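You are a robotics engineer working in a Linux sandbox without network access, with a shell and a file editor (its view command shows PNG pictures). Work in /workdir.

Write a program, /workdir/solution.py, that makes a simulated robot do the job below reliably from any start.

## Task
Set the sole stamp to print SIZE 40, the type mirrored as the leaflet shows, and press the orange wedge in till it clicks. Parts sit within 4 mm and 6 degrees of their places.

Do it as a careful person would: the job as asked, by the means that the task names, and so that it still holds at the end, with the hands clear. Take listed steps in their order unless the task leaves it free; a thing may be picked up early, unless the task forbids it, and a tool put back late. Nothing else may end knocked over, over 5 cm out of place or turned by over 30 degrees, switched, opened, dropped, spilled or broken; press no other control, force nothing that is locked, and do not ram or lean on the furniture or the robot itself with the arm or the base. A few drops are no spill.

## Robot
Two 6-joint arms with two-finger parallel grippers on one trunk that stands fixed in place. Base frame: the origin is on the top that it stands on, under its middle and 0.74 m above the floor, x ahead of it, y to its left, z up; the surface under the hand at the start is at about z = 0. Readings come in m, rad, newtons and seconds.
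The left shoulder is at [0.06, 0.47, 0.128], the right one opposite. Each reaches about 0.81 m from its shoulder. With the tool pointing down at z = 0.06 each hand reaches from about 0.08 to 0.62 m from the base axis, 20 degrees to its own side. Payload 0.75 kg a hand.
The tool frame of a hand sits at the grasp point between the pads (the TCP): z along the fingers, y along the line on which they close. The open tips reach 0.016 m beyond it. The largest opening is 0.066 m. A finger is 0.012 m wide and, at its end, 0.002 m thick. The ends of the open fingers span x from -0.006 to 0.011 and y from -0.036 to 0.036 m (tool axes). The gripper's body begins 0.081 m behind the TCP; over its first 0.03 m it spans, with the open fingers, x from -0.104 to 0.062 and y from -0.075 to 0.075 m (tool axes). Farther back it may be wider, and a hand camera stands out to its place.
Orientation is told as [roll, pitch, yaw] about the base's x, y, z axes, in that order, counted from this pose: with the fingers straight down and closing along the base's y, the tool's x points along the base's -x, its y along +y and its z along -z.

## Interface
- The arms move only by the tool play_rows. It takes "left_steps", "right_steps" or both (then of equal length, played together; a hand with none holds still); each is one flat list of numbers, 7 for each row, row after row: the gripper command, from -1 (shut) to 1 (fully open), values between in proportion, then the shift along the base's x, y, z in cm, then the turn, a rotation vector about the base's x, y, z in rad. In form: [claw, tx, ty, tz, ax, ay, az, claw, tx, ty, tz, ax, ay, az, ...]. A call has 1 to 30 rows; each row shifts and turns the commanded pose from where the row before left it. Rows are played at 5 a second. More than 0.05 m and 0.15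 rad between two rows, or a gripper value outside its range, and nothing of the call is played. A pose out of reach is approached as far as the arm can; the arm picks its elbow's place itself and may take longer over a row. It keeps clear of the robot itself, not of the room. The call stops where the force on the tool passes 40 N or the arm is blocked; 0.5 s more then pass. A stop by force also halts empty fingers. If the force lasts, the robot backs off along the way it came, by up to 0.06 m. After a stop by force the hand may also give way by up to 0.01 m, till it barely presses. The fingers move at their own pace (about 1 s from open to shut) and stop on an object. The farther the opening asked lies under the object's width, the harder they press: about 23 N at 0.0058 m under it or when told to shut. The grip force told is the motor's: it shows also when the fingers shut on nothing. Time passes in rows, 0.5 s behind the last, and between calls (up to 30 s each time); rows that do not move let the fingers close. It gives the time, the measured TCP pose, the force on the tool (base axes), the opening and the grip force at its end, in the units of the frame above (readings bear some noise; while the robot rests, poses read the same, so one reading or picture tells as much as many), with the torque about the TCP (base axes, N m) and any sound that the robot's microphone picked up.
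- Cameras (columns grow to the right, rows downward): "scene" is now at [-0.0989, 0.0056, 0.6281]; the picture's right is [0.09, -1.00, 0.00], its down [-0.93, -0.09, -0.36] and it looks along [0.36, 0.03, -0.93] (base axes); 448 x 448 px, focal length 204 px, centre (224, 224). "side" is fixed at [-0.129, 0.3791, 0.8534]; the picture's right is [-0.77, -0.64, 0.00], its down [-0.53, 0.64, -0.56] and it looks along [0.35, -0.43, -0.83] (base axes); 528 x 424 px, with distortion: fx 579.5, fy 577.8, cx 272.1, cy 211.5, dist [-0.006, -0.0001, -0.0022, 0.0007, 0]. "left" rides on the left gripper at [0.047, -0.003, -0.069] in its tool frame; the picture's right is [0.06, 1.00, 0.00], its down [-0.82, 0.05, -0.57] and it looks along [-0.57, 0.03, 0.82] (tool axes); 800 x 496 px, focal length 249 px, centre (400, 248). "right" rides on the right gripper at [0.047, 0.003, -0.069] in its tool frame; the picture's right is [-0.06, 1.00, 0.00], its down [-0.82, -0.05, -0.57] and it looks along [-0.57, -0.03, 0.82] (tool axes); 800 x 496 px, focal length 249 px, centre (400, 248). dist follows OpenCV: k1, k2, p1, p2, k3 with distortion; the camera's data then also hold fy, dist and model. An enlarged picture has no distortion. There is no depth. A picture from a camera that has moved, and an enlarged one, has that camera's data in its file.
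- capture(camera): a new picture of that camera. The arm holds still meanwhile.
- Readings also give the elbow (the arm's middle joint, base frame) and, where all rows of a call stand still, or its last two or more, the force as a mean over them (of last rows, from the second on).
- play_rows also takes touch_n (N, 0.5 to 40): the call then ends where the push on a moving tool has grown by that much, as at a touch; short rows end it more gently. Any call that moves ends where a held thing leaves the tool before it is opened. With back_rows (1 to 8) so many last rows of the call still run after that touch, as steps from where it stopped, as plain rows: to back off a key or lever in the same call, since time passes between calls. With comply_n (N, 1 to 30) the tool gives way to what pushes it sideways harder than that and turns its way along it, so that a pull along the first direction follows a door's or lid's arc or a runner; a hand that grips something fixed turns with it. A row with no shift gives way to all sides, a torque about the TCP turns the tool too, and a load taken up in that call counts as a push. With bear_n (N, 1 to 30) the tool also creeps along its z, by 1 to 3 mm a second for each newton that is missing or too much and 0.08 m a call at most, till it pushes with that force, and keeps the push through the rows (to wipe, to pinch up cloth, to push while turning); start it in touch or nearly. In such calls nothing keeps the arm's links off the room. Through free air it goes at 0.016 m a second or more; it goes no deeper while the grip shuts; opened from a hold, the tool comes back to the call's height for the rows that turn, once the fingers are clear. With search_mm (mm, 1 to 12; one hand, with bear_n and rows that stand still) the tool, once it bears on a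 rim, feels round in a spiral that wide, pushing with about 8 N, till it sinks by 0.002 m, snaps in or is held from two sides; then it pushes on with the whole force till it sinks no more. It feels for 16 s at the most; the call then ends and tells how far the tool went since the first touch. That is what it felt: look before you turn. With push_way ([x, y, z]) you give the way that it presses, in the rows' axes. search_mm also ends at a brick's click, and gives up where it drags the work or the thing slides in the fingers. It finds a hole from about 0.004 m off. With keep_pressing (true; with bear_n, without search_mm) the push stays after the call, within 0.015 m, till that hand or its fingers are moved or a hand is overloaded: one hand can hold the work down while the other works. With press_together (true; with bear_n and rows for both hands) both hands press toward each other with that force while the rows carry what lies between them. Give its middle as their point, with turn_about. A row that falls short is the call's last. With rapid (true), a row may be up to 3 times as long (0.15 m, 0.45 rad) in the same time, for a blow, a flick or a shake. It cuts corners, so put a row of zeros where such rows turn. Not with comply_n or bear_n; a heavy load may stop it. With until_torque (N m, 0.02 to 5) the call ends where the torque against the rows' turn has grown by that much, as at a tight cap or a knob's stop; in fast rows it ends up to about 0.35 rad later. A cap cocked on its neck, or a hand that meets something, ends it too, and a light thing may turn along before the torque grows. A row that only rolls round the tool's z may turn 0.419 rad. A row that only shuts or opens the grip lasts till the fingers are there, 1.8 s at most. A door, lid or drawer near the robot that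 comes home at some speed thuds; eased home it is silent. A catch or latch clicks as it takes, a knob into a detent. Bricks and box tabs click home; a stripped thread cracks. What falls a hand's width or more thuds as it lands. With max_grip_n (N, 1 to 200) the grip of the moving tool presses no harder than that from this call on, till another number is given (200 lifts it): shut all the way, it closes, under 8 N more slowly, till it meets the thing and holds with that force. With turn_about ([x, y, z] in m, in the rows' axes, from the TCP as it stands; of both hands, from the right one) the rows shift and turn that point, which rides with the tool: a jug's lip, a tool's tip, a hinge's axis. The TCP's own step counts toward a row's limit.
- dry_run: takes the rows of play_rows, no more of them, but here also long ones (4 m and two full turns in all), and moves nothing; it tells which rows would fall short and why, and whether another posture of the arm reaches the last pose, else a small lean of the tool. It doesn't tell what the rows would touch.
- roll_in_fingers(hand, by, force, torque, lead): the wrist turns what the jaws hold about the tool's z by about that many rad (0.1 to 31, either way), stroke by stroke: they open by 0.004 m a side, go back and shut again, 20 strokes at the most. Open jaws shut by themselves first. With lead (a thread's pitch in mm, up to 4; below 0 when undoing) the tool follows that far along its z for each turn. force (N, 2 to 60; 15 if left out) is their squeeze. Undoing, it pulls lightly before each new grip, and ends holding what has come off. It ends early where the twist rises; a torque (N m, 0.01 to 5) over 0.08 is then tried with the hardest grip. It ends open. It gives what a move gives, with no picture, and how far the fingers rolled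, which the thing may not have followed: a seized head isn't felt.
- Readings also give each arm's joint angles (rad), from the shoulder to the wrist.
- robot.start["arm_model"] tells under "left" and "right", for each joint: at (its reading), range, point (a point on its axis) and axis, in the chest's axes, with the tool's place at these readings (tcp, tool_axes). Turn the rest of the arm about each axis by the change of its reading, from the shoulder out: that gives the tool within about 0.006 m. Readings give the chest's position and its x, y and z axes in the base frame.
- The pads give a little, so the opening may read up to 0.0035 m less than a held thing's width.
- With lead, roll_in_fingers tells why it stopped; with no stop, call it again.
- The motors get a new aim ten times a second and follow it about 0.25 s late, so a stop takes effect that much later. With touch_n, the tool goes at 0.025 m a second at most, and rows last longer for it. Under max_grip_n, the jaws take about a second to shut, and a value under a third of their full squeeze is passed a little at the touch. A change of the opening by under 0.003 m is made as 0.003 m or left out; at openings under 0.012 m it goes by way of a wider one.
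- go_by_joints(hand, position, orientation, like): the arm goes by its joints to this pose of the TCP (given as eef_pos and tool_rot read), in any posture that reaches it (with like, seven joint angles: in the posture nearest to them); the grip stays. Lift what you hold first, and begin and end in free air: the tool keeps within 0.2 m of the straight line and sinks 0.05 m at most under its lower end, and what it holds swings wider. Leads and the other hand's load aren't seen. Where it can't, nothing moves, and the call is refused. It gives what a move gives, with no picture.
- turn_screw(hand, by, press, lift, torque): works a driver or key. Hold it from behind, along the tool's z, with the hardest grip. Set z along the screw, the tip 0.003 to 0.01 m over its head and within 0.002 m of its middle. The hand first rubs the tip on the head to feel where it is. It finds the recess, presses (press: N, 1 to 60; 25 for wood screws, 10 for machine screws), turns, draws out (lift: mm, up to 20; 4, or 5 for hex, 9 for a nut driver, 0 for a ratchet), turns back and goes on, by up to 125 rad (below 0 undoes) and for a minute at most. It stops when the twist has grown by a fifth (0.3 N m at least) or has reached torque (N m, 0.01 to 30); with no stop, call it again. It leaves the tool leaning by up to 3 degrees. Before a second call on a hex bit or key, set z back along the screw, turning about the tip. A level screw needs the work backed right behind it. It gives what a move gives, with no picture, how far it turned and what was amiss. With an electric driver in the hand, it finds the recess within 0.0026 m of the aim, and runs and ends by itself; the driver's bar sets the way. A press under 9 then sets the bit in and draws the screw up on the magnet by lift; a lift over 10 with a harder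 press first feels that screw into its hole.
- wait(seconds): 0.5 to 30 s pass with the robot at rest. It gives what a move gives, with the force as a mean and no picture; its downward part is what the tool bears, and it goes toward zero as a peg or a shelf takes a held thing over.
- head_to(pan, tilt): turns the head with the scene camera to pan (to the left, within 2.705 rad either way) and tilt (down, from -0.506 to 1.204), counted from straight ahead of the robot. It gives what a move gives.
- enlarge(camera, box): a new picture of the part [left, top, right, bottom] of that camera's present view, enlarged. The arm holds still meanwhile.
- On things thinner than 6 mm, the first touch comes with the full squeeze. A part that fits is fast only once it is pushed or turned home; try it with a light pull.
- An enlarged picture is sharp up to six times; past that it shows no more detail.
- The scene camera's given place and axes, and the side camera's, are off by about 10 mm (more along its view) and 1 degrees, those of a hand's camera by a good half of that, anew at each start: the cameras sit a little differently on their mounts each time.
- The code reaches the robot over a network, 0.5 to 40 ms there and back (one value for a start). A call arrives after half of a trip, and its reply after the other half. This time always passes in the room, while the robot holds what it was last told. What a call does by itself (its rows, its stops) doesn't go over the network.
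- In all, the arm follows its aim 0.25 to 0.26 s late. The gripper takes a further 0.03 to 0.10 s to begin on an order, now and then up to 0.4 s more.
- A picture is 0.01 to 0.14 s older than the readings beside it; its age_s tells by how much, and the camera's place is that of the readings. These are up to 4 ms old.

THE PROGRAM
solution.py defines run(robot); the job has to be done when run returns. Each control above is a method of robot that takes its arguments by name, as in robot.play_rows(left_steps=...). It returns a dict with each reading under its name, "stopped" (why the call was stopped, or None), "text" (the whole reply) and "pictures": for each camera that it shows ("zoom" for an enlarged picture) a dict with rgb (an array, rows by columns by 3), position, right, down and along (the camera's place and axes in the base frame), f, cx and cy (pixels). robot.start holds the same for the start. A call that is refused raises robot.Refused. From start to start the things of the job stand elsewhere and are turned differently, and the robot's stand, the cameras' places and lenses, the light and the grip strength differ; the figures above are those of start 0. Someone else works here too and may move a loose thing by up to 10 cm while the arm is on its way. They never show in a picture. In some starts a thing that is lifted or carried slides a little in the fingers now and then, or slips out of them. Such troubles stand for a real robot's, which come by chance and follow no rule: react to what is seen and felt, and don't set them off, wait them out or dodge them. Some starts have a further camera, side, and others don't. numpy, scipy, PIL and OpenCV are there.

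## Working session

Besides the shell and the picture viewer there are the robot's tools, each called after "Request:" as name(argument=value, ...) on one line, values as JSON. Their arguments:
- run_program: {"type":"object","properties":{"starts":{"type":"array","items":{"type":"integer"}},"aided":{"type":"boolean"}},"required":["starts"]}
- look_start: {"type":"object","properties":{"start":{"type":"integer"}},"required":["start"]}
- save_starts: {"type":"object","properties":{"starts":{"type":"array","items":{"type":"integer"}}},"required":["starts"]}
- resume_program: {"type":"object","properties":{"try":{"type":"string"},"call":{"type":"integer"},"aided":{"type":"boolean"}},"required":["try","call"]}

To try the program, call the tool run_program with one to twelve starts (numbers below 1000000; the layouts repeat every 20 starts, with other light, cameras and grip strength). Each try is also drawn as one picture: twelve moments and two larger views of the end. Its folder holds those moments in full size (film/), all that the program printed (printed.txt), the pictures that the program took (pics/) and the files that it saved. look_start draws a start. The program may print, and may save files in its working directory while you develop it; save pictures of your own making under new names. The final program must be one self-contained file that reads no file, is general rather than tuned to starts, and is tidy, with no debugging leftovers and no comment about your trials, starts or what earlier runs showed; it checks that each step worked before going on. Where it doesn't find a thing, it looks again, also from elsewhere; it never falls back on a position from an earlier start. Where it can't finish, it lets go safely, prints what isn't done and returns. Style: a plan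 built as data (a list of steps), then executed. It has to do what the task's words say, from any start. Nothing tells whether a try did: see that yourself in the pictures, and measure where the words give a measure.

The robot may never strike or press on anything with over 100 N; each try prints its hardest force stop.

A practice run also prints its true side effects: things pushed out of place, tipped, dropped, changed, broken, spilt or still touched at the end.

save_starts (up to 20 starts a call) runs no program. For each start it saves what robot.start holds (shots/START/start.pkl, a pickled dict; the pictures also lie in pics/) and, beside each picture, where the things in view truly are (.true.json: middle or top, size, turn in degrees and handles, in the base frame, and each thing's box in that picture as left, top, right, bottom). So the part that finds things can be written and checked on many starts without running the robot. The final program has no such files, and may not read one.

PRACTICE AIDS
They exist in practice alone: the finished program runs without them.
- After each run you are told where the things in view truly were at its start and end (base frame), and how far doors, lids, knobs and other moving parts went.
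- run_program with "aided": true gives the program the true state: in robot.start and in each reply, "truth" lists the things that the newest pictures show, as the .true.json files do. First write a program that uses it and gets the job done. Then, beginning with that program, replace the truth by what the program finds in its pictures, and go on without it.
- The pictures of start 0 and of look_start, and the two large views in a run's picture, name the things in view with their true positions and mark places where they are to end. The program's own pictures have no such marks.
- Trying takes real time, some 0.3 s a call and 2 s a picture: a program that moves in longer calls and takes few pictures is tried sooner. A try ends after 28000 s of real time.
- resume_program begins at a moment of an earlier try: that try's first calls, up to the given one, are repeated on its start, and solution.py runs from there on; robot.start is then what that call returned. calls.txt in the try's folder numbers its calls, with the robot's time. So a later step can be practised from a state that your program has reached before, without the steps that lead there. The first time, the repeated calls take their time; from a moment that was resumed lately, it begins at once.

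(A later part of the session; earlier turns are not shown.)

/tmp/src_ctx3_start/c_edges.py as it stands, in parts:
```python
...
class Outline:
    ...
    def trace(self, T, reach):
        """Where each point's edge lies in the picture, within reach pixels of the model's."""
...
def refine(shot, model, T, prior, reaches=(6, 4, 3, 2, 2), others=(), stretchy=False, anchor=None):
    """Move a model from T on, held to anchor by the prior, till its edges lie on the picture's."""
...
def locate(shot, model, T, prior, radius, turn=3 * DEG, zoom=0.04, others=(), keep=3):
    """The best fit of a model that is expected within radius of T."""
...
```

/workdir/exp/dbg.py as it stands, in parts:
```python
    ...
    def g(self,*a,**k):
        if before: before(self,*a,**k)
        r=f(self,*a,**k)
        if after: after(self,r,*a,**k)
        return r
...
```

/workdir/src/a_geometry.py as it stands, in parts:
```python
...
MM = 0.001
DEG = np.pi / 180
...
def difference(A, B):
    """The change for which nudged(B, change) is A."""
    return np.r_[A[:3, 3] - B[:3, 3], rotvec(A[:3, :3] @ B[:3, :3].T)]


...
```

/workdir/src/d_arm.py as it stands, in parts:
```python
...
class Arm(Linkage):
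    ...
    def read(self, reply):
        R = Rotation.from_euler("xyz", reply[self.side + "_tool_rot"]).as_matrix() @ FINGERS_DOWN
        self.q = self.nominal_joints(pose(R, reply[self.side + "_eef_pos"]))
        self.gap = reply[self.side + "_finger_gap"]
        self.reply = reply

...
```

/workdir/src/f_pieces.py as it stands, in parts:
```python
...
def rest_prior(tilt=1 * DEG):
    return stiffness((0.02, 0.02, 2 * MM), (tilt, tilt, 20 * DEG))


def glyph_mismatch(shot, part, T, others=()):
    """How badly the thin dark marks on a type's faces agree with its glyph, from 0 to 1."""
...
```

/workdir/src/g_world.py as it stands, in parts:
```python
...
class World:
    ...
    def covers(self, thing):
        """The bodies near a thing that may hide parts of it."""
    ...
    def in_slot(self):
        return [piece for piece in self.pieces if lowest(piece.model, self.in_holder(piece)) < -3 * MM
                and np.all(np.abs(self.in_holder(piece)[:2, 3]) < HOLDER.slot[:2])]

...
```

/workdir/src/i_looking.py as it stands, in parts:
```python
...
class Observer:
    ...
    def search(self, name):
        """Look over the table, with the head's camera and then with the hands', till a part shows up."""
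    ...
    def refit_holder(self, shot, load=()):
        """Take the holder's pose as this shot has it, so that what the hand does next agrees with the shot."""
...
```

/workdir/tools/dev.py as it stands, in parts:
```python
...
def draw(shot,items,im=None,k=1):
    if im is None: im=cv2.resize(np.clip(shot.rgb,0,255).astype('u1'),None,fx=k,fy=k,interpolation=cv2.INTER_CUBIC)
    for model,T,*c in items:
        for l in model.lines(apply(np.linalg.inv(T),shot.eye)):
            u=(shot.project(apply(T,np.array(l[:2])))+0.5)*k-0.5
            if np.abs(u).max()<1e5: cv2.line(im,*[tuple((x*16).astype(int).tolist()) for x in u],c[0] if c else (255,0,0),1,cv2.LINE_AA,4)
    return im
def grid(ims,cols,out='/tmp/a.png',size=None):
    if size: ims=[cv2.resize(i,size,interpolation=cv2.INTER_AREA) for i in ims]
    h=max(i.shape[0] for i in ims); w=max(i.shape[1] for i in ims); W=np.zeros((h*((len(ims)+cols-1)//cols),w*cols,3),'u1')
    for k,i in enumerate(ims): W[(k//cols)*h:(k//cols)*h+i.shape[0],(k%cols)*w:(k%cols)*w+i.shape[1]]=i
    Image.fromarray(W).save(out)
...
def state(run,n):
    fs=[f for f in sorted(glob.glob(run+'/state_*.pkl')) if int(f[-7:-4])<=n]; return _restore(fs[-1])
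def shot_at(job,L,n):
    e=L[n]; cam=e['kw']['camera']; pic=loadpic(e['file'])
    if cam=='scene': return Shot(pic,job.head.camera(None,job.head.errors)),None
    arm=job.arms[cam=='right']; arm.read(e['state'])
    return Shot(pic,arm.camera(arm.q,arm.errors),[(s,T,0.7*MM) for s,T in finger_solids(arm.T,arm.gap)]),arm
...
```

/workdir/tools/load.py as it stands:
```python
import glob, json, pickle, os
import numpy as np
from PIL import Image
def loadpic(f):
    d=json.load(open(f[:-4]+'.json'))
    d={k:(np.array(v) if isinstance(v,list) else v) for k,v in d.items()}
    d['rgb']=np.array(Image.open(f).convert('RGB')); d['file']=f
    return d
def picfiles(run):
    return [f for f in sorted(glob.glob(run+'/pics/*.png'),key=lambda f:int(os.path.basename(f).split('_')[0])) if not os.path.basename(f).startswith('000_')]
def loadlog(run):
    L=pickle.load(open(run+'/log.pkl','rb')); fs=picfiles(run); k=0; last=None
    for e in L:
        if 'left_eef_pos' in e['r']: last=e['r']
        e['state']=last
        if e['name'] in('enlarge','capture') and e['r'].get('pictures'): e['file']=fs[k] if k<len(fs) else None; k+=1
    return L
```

```bash
cd /workdir
grep -A16 -m1 CHECK runs/010_start0/trace.txt | cut -c1-235; cat > /tmp/t12.py <<'EOF'
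exec(open('/workdir/tools/dev.py').read())
import re
ims=[]
for run in ('runs/010_start4','runs/010_start0'):
    L=loadlog(run); n=int(re.search(r'CHECK.*\n\[(\d+)\]',open(run+'/trace.txt').read()).group(1))
    job=state(run,n-1); shot,arm=shot_at(job,L,n); job.refit_holder(shot); w=job.world
    for p in w.in_slot():
        o=w.covers(p); f=locate(shot,p.model,p.T,rest_prior(1.5*DEG),5*MM,8*DEG,0,o); g=refine(shot,p.model,p.T,rest_prior(1.5*DEG),(8,6,4,3,2),o)
        print(n,p.model.name,'locate %.2f'%f.support,difference(f.T,p.T)[:3]/MM,'refine %.2f'%g.support,difference(g.T,p.T)[:3]/MM,'mis %.2f'%glyph_mismatch(shot,p.model,g.T,o) if len(p.model.strokes) else '')
    ims.append(draw(shot,[])); ims.append(draw(shot,[(p.model,p.T) for p in w.in_slot()]))
grid(ims,2)
EOF
python3 /tmp/t12.py
```

```text
[206] CHECK ('0', '4', 'spacer', 'E', 'Z', 'I', 'S')
[210]   holder moved [ 1.6 -1.3  0.3  3.3 -1.1 -1.8]
[210] examined 0 [296.7  45.2  28.3] up[0 0 1] lean4.2 hd-171.8 0:z+1=0.65 E:z+1=0.07 S:z+1=-0.01 moved [-0.1  0.5 -0.9  2.3  6.1 27.1] ERR[-2.3  5.2 -0.7] tilt 4/0 inholder [ 0.8 -0.3  0.1] up[0 0 1] lean4.0 hd1.5
[210] examined 4 [281.   45.8  25. ] up[0 0 1] lean2.8 hd-172.8 4:z+1=0.88 4:z+1=-0.14 4:z-1=-0.19 moved [-0.1  2.6 -2.8 39.4 59.7 13.3] ERR[-1.   6.8 -4. ] tilt 3/0 inholder [-0.6 -2.6 -3.2] up[0 0 1] lean2.2 hd0.6
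[210] examined spacer [266.7  42.9  28.7] up[0 0 1] lean1.7 hd-173.1 spacer:z+1=0.73 spacer:y-1=0.44 spacer:y+1=0.42 moved [  1.3   2.1   2.2  23.  -13.6   2.4] ERR[-0.3  5.9  0.7] tilt 2/0 inholder [-0.6 -1.4  0.5] up[0 0 1] lean1.2 h
[210] examined E [254.3  41.6  26.5] up[0 0 1] lean0.5 hd-173.2 E:z+1=0.78 L:z+1=0.13 E:z+1=0.02 moved [ 0.4  1.3 -0.7 -6.2 -5.1  2.9] ERR[-0.7  4.6 -2.5] tilt 1/0 inholder [-0.1 -1.5 -1.7] up[0 0 1] lean0.4 hd0.2
[210] examined Z [238.   39.5  26.1] up[0 0 1] lean1.8 hd-171.8 Z:z+1=0.64 4:z-1=0.17 4:z-1=0.17 moved [ 0.2  1.6 -1.6  0.1 -7.5  9.8] ERR[-2.   4.5 -2.9] tilt 2/0 inholder [ 0.8 -1.3 -2.2] up[0 0 1] lean1.5 hd1.5
[210] examined I [224.2  37.3  27.3] up[0 0 1] lean1.0 hd-172.2 I:z+1=0.68 L:z-1=0.23 L:z-1=0.23 moved [ 0.   1.  -0.8 -2.3  2.4  1.2] ERR[-1.8  4.3 -1.7] tilt 1/0 inholder [ 0.8 -0.7 -0.9] up[0 0 1] lean0.9 hd1.2
[210] examined S [210.4  36.1  27.4] up[0 0 1] lean1.5 hd-172.7 S:z+1=0.83 S:z-1=-0.11 R:z-1=-0.12 moved [  0.2   0.8  -1.  -13.6 -18.3   8.5] ERR[-1.6  4.1 -1.6] tilt 1/0 inholder [ 1.1 -1.1 -0.9] up[0 0 1] lean1.2 hd0.6
[210] TROUBLE the row is not as it should be
[210] LETGO None
[214]   gone spacer
[214] PLAN 4 left down [212. 108.  13.] up[0 0 1] lean0.0 hd-172.8 pitch 3 tip [0. 0. 7.] open 36 cost 5.3
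[217]   holder moved [-0.   0.4  0.  -1.7  3.2  1.8]
[217] examined 4 [279.   44.3  26.9] up[0 0 1] lean1.6 hd-173.9 4:z+1=0.83 4:z-1=-0.07 4:z-1=-0.07 moved [ -2.   -1.9   2.1 -15.  -17.7 -21. ] ERR[-3.   5.3 -2.1] tilt 2/0 inholder [ 1.5 -0.9 -1.2] up[0 0 1] lean0.9 hd-0.6
[217] SEARCH spacer
[297]   TEXT ["left hand out of reach, approached as far as the arm can: row 11 (row 11: the arm would meet the robot's body; short by 0.01 m and 0.0 rad)", "left joints allow a turn about the tool's z of: [0.873, 0.0]"]
205 E locate 0.75 [ 0.48 -0.24  0.4 ] refine 0.75 [ 0.49 -0.46  0.58] mis 0.07
205 S locate 0.91 [ 0.7   0.13 -0.79] refine 0.91 [ 0.71  0.14 -0.81] mis 0.06
205 Z locate 0.72 [ 0.8  -0.05  0.23] refine 0.63 [ 0.51 -0.12  0.85] mis 0.06
205 I locate 0.55 [ 0.58 -0.27  0.19] refine 0.62 [ 0.78 -0.07 -0.33] mis 0.08
205 0 locate 0.93 [ 0.45 -0.54 -0.35] refine 0.94 [ 0.45 -0.54 -0.35] mis 0.04
205 4 locate 0.91 [ 1.12  0.57 -1.74] refine 0.90 [ 1.14  0.56 -1.77] mis 0.05
205 spacer locate 0.86 [-1.02  1.35  1.4 ] refine 0.97 [-0.01 -0.41  1.5 ] 
210 Z locate 0.80 [ 0.15  1.43 -1.31] refine 0.81 [ 0.18  1.59 -1.58] mis 0.04
210 I locate 0.74 [ 0.05  0.93 -0.64] refine 0.75 [ 0.04  0.91 -0.62] mis 0.06
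210 S locate 0.90 [ 0.07  0.87 -1.05] refine 0.90 [ 0.06  0.88 -1.07] mis 0.06
210 E locate 0.91 [ 0.18  1.34 -0.61] refine 0.91 [ 0.24  1.4  -0.72] mis 0.08
210 0 locate 0.77 [-0.21  0.31 -0.45] refine 0.78 [-0.2   0.32 -0.47] mis 0.08
210 4 locate 0.89 [ 0.07  2.28 -2.49] refine 0.89 [ 0.07  2.28 -2.5 ] mis 0.07
210 spacer locate 0.98 [ 1.65  0.94 -0.11] refine 0.92 [ 0.68  0.86 -0.15] 
```

View /tmp/a.png

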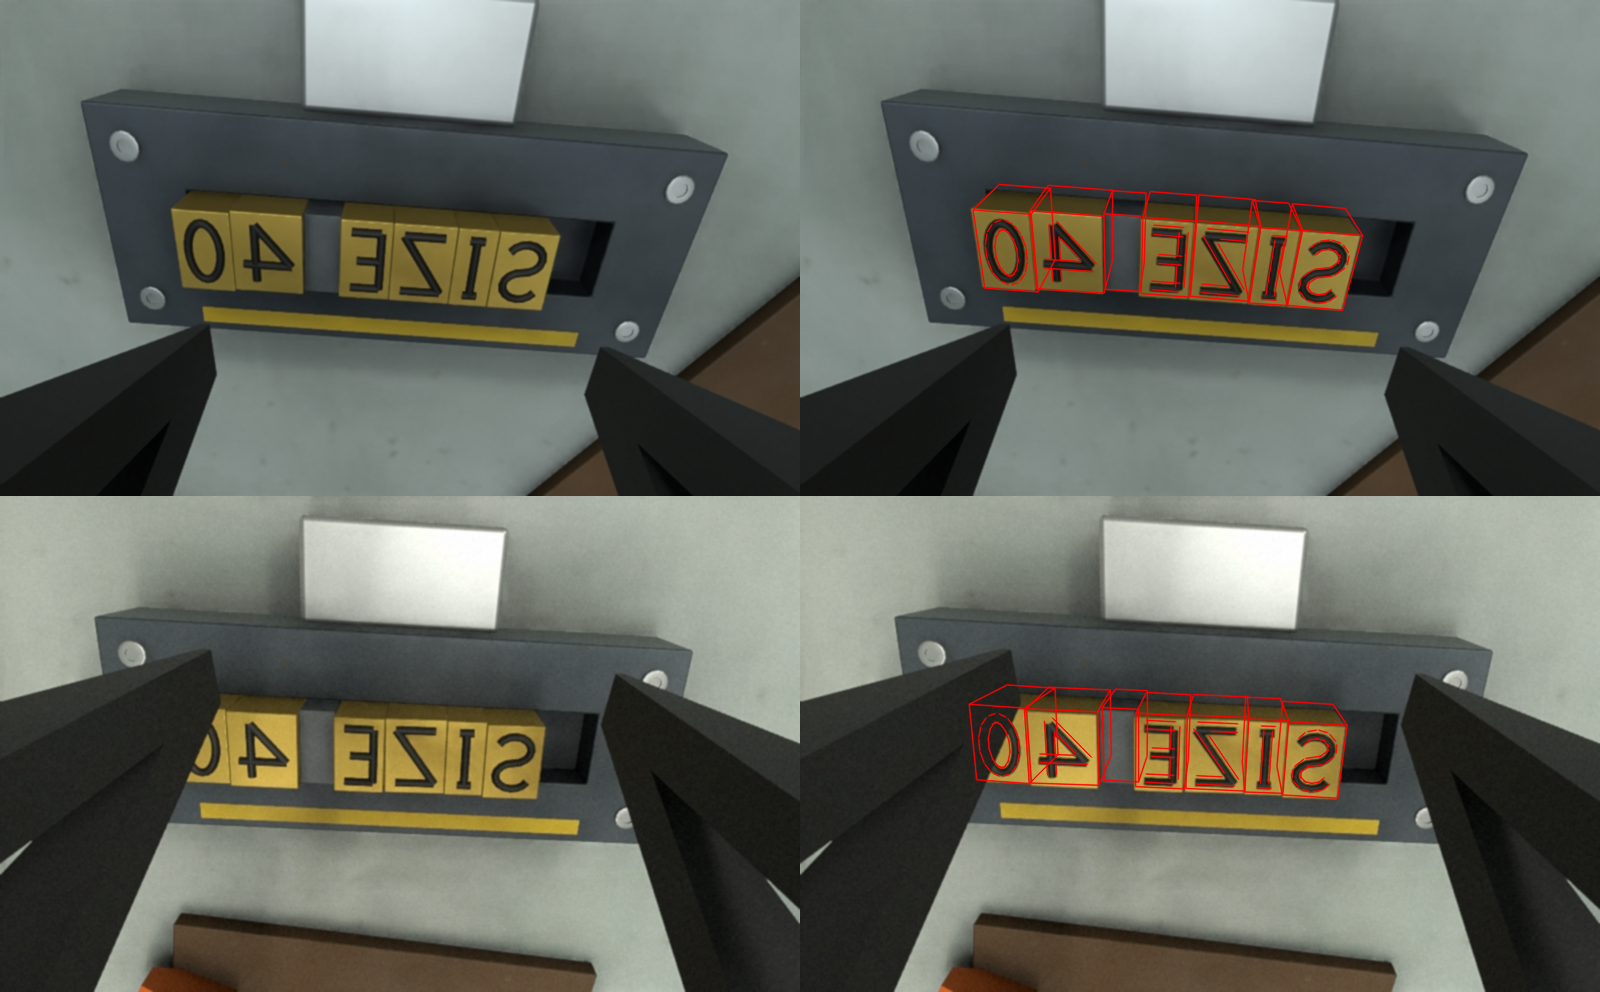

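```bash
cd /workdir && wc -l src/* && cat src/a_geometry.py src/b_models.py
```

```text
  184 src/a_geometry.py
  191 src/b_models.py
  240 src/c_edges.py
  235 src/d_arm.py
   65 src/e_landmarks.py
  194 src/f_pieces.py
  182 src/g_world.py
  252 src/h_planner.py
  248 src/i_looking.py
  216 src/j_job.py
   54 src/k_plan.py
 2061 total
import itertools
import re
from dataclasses import dataclass, replace

import cv2
import numpy as np
from scipy.optimize import least_squares, linear_sum_assignment
from scipy.spatial import ConvexHull
from scipy.spatial.transform import Rotation

MM = 0.001
DEG = np.pi / 180
X, Y, Z = np.eye(3)


# ---------------------------------------------------------------- rigid poses

def rot(vector):
    return cv2.Rodrigues(np.asarray(vector, float))[0]


def rotvec(R):
    cosine = (R[0, 0] + R[1, 1] + R[2, 2] - 1) / 2
    if cosine < -0.9:
        return Rotation.from_matrix(R[:3, :3]).as_rotvec()
    sines = np.array([R[2, 1] - R[1, 2], R[0, 2] - R[2, 0], R[1, 0] - R[0, 1]]) / 2
    return unit(sines) * np.arctan2(norm(sines), cosine)


def pose(R=None, p=(0, 0, 0)):
    T = np.eye(4)
    if R is not None:
        T[:3, :3] = R
    T[:3, 3] = p
    return T


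def level_pose(x, y, z, yaw):
    return pose(rot(Z * yaw), (x, y, z))


def heading(T):
    return float(np.arctan2(T[1, 0], T[0, 0]))


def inv(T):
    return pose(T[:3, :3].T, -T[:3, :3].T @ T[:3, 3])


def apply(T, points):
    return np.asarray(points) @ T[:3, :3].T + T[:3, 3]


def nudged(T, change):
    """T turned about its own origin by change[3:] and shifted by change[:3]."""
    return pose(rot(change[3:]) @ T[:3, :3], T[:3, 3] + change[:3])


def shifted(T, shift):
    return pose(T[:3, :3], T[:3, 3] + shift)


def difference(A, B):
    """The change for which nudged(B, change) is A."""
    return np.r_[A[:3, 3] - B[:3, 3], rotvec(A[:3, :3] @ B[:3, :3].T)]


def norm(v):
    return float(np.linalg.norm(v))


def unit(v):
    return v / np.maximum(np.linalg.norm(v, axis=-1, keepdims=True), 1e-12)


def angle(a, b):
    return float(np.arccos(np.clip(unit(a) @ unit(b), -1, 1)))


def wrap(a):
    return (a + np.pi) % (2 * np.pi) - np.pi


def turn_onto(a, b):
    """The shortest rotation that takes direction a to direction b."""
    return rot(unit(np.cross(a, b)) * angle(a, b))


def box_corners(low, high):
    return np.array(list(itertools.product(*zip(low, high))), float)


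def directions(vectors):
    """The distinct lines along which these vectors run."""
    kept = []
    for way in unit(vectors):
        if all(abs(way @ other) < 0.9999 for other in kept):
            kept.append(way)
    return np.array(kept)


class Solid:
    """A convex body: its corners, face planes and sharp edges."""

    def __init__(self, points):
        points = np.asarray(points, float)
        hull = ConvexHull(points)
        self.corners = points[hull.vertices]
        self.low, self.high = self.corners.min(axis=0), self.corners.max(axis=0)
        planes = []
        for plane in hull.equations:
            if not any(plane[:3] @ other[:3] > 0.9999 for other in planes):
                planes.append(plane)
        self.planes = np.array(planes)
        on = np.abs(self.heights(self.corners)) < 2e-5
        edges, faces = [], []
        for i, j in itertools.combinations(range(len(self.corners)), 2):
            shared = np.flatnonzero(on[i] & on[j])
            if len(shared) == 2:
                edges.append(self.corners[[i, j]])
                faces.append(shared)
        self.edges, self.edge_faces = np.array(edges), np.array(faces)
        self.normals = directions(self.planes[:, :3])
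        self.ways = directions(self.edges[:, 1] - self.edges[:, 0])

    def heights(self, points):
        return points @ self.planes[:, :3].T + self.planes[:, 3]

    def hides(self, eye, points, margin=0.0):
        """Which points the body, grown by margin, covers as seen from eye."""
        start = self.heights(eye) - margin
        slope = self.heights(points) - margin - start
        with np.errstate(divide="ignore", invalid="ignore"):
            cross = -start / slope
        enter = np.where(slope < 0, cross, -np.inf).max(axis=1)
        leave = np.where(slope >= 0, cross, np.inf).min(axis=1)
        return np.maximum(enter, 0) < np.minimum(leave, 1)


def block(low, high):
    """A box between two corners that are given in mm."""
    return Solid(box_corners(low, high) * MM)


class Placed:
    """A solid at a pose, or swept from there to a second one, that wants a margin round it."""

    def __init__(self, solid, T, margin=0.0, until=None):
        self.corners = apply(T, solid.corners)
        self.normals, self.ways = solid.normals @ T[:3, :3].T, solid.ways @ T[:3, :3].T
        if until is not None:
            way = unit(until[:3, 3] - T[:3, 3])
            self.corners = np.vstack([self.corners, apply(until, solid.corners)])
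            self.normals = np.vstack([self.normals, np.cross(self.ways, way)])
            self.ways = np.vstack([self.ways, way])
        self.margin = margin
        self.low, self.high = self.corners.min(axis=0) - margin, self.corners.max(axis=0) + margin

    def gap(self, other):
        """The widest gap along any separating axis, less both margins."""
        across = np.cross(self.ways[:, None], other.ways[None]).reshape(-1, 3)
        axes = np.vstack([self.normals, other.normals, across])
        axes = unit(axes[np.einsum("ij,ij->i", axes, axes) > 1e-4])
        mine, theirs = self.corners @ axes.T, other.corners @ axes.T
        apart = np.maximum(mine.min(axis=0) - theirs.max(axis=0), theirs.min(axis=0) - mine.max(axis=0))
        return apart.max() - self.margin - other.margin


class Obstacles:
    def __init__(self, bodies):
        self.bodies = list(bodies)
        self.low = np.array([body.low for body in self.bodies])
        self.high = np.array([body.high for body in self.bodies])

    def clearance(self, movers, enough=12 * MM):
        """The least gap between the movers and the obstacles; any value below zero means a clash."""
        least = enough
        for mover in movers:
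            bounds = np.maximum(self.low - mover.high, mover.low - self.high).max(axis=1)
            for k in np.argsort(bounds):
                if bounds[k] >= least or least < 0:
                    break
                least = min(least, mover.gap(self.bodies[k]))
        return least


# ---------------------------------------------------------------- the things of the job
# A model's lines(eye) lists (start, end, outward, cue). The cue weighs the log colour channels
# to a value that falls outward across the edge; it is None where any step will do.

DARK, LIGHT = np.full(3, -0.5), np.full(3, 0.5)
BRASS, ORANGE, BROWN = np.array([-0.5, 1.9, -1.4]), np.array([1.2, -1.2, 0]), np.array([0.8, 0, -0.8])


def rectangle(low, high, height, cue=None):
    """The four edges of a level rectangle."""
    (x0, y0), (x1, y1) = low, high
    corners = np.array([(x0, y0, height), (x1, y0, height), (x1, y1, height), (x0, y1, height)])
    return [(corners[k], corners[(k + 1) % 4], way, cue) for k, way in enumerate((-Y, X, Y, -X))]


def segment_distance(points, starts, ends):
    """Distances (points, segments) in any number of dimensions."""
    way, offset = ends - starts, points[:, None] - starts
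    along = np.clip(np.sum(offset * way, axis=2) / np.maximum(np.sum(way * way, axis=1), 1e-12), 0, 1)
    return np.linalg.norm(offset - along[..., None] * way, axis=2)


class Body(Solid):
    """A convex thing of one colour."""

    def __init__(self, points, cue):
        super().__init__(points)
        self.cue = cue

    def lines(self, eye):
        middles = self.edges.mean(axis=1)
        normals = self.planes[self.edge_faces, :3]
        facing = np.einsum("efc,ec->ef", normals, unit(eye - middles))
        lines = []
        for ends, middle, pair, (one, other) in zip(self.edges, middles, normals, facing):
            if one * other <= 0:
                lines.append((*ends, pair.sum(axis=0), self.cue))
            elif min(one, other) > 0.12 and pair[0] @ pair[1] < 0.9:
                lines.append((*ends, middle, None))
        return lines


class Part(Body):
    """A block about its middle: x runs along the row and z from its tapered foot to its face.

    Sizes are in mm; strokes are the centre lines of the raised glyph, as seen from above.
    """

    STROKE = 1.2 * MM

    def __init__(self, name, width, strokes=(), two_way=False, height=26, taper=2, inset=(1.4, 1.4),
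                 cue=BRASS):
        half = np.array([width, 22, height]) / 2
        foot = box_corners(-half + (*inset, 0), half * (1, 1, -1) - (*inset, 0))
        super().__init__(np.vstack([box_corners(-half + taper * Z, half), foot]) * MM, cue)
        self.name, self.two_way, self.size, self.taper = name, two_way, 2 * half * MM, taper * MM
        self.solids = [block(-half, half)]
        pieces = []
        for stroke in strokes:
            for start, end in itertools.pairwise(np.array([(x, y, half[2] + 0.5) for x, y in stroke])):
                pieces += itertools.pairwise(np.linspace(start, end, int(norm(end - start) / 4) + 2))
        self.strokes = np.array(pieces).reshape(-1, 2, 3) * MM

    def lines(self, eye):
        lines = super().lines(eye)
        sight = unit(eye - self.high * Z)
        if len(self.strokes) and sight[2] > 0.35:
            flat = self.strokes - (self.strokes @ sight)[..., None] * sight
            beside = unit(np.cross(flat[:, 1] - flat[:, 0], sight)) * self.STROKE
            for side in (beside, -beside):
                nearest = segment_distance(flat.mean(axis=1) + side, flat[:, 0], flat[:, 1]).min(axis=1)
                free = nearest > 0.95 * self.STROKE
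                lines += [(*(ends + way), way, DARK) for ends, way in zip(self.strokes[free], side[free])]
        return lines


def half_turned(points):
    """A stroke that goes on as its own image after half a turn."""
    return points + [(-x, -y) for x, y in points[::-1]]


OVAL = [(4.3 * np.sin(a), 7.9 * np.cos(a)) for a in np.linspace(0, 2 * np.pi, 15)]
PARTS = {part.name: part for part in (
    Part("0", 15, [OVAL], True),
    Part("4", 19, [[(-3.5, -8), (-3.5, 8), (6.7, -3.1), (-6.7, -3.1)]]),
    Part("E", 14, [[(-4.1, 8), (4, 8), (4, -8), (-4.1, -8)], [(-2.5, 0), (4, 0)]]),
    Part("Z", 17, [half_turned([(5.6, 8), (-5.6, 8)])], True),
    Part("I", 11, [[(0, 8), (0, -8)], [(-2, 8), (2, 8)], [(-2, -8), (2, -8)]], True),
    Part("S", 16, [half_turned([(-4.2, 5.7), (-2.5, 7.4), (0, 8), (2.6, 7.4), (4.5, 5.4), (4.6, 2.8),
                                (2.2, 0.5)])], True),
    Part("7", 12, [[(3.1, 8), (-3.1, 8), (0.8, -8)]]),
    Part("L", 13, [[(3.7, 8), (3.7, -8), (-3.7, -8)]]),
    Part("R", 18, [[(6.2, -8), (6.2, 8), (0, 8), (-3.2, 7.2), (-5.1, 5.2), (-5.1, 2.8), (-3.2, 0.8),
                    (0, 0), (6.2, 0)], [(0, 0), (-6, -8)]]),
    Part("3", 20, [[(6.4, 5.9), (3.5, 7.5), (0, 7.9), (-3.7, 7.1), (-6, 5.1), (-6.1, 3), (-3.8, 0.8),
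                    (0.7, 0), (-4, -0.9), (-6.3, -3), (-6.2, -5.2), (-3.7, -7.2), (0, -7.9),
                    (3.6, -7.5), (6.7, -5.9)]]),
    Part("spacer", 10, two_way=True, height=23, cue=None),
    Part("wedge", 16, two_way=True, height=34, taper=11, inset=(3.2, 1.2), cue=ORANGE),
)}
TYPE = ("0", "4", "spacer", "E", "Z", "I", "S")
ROW = (*TYPE, "wedge")


class Holder:
    """The origin lies in the middle of the slot's mouth; the row runs along x and reads upright to y."""

    height = 28 * MM
    slot = np.array([60.7, 11.75, 12.0]) * MM
    strip = block((-60, -29, 0), (60, -24, 0.5))
    body = Body(box_corners((-85, -32, -26), (85, 32, 0)) * MM, DARK)
    tab = block((-30, 32, -26), (30, 62, -8))
    solids = [block((-85, -32, -28), (85, -11.75, 0)), block((-85, 11.75, -28), (85, 32, 0)),
              block((-85, -12, -28), (-60.7, 12, 0)), block((60.7, -12, -28), (85, 12, 0)),
              block((-61, -12, -28), (61, 12, -12)), tab]

    def lines(self, eye):
        lines = [line for line in self.body.lines(eye)
                 if not (eye[1] > 0 and max(line[0][2], line[1][2]) < -0.01 and min(line[0][1], line[1][1]) > 0)]
        lines += rectangle(self.strip.low[:2], self.strip.high[:2], self.strip.high[2], 0.5 * BRASS)
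        for start, end, way, _ in rectangle(-self.slot[:2], self.slot[:2], 0):
            lines.append((start, end, way, DARK if unit(eye - start) @ way < -0.05 else None))
        return lines


class Board(Body):
    """The origin lies in the middle of its top."""

    height = 8 * MM

    def __init__(self):
        super().__init__(box_corners((-90, -85, -8), (90, 85, 0)) * MM, BROWN)
        self.solids = [self]


class Leaflet:
    """A sheet that leans back toward y from its foot, in the middle of which the origin lies."""

    height = 0.0
    corners = np.array([(-210, 0, 7), (210, 0, 7), (210, 149, 265), (-210, 149, 265)]) * MM
    solids = [Solid(np.vstack([corners, corners * (1, 1, 0)]))]

    def lines(self, eye):
        return [(self.corners[k - 1], self.corners[k], way, None) for k, way in enumerate((-X, -Y, X, Z))]


class Fingers:
    """The tips of both fingers at one opening, in the tool frame."""

    def __init__(self, gap):
        self.edges = []
        for side in (1, -1):
            near, far = (np.array([x, side * (gap / 2 / MM - 0.15), 15.9]) for x in (9, -1))
            outer = near + (0, side * 1.57, 0)
            for start, end, outward in ((near, outer, (1, 0, 1)), (near, far, (0, -side, 1)),
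                                        (far, far + (-10.8, side * 3, -30), (-1, -0.3 * side, 0)),
                                        (outer, outer + (4.4, side * 9.85, -22), (1, side, 1))):
                self.edges.append((start * MM, end * MM, np.array(outward, float), DARK))

    def lines(self, eye):
        return self.edges


def finger(side):
    """The lower and the upper half of a shut finger."""
    tip, middle = box_corners((-1, 0, 16), (9, 1.7, 16)), box_corners((-12, 0, -14), (15, 15, -14))
    root = np.vstack([box_corners((-31, 0, -45), (28, 29, -45)), box_corners((-24, 0, -78), (22, 29, -78))])
    return [Solid(np.vstack(halves) * (1, side, 1) * MM) for halves in ((tip, middle), (middle, root))]


def slab(outline, half_width):
    """A plate along y with this outline in (x, z); in mm."""
    return Solid(np.array([(x, y, z) for x, z in outline for y in (-half_width, half_width)]) * MM)


HOLDER, BOARD, LEAFLET = Holder(), Board(), Leaflet()
TABLE = block((-2000, -2000, -100), (2000, 2000, 0))
ROBOT = [block((-55, -55, 0), (55, 55, 50)),
         Solid(np.vstack([box_corners((-30, -30, 0), (30, 30, 0)),
                          box_corners((-150, -60, 650), (-40, 60, 650))]) * MM),
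         *(Solid(np.array([(60 + r * np.cos(a), y + r * np.sin(a), z) for a in np.arange(22.5, 360, 45) * DEG
                           for r, z in ((95, 0), (75, 70), (40, 140))]) * MM) for y in (-470, 470))]
FINGERS = {side: finger(side) for side in (1, -1)}
FINGERTIP, TIP_HALF_WIDTH = np.array([4, 0, 16]) * MM, 5 * MM
HAND_BODY = [block((-25, -78, -102), (25, 78, -76)),
             slab([(45, -68), (63, -80), (63, -96), (20, -96), (20, -80)], 15),
             slab([(-100, -97), (-117, -120), (-75, -141), (-30, -136), (-30, -116)], 25),
             block((-42, -42, -235), (42, 42, -100))]
FOREARM = block((-35, -35, 0), (35, 35, 300))
```

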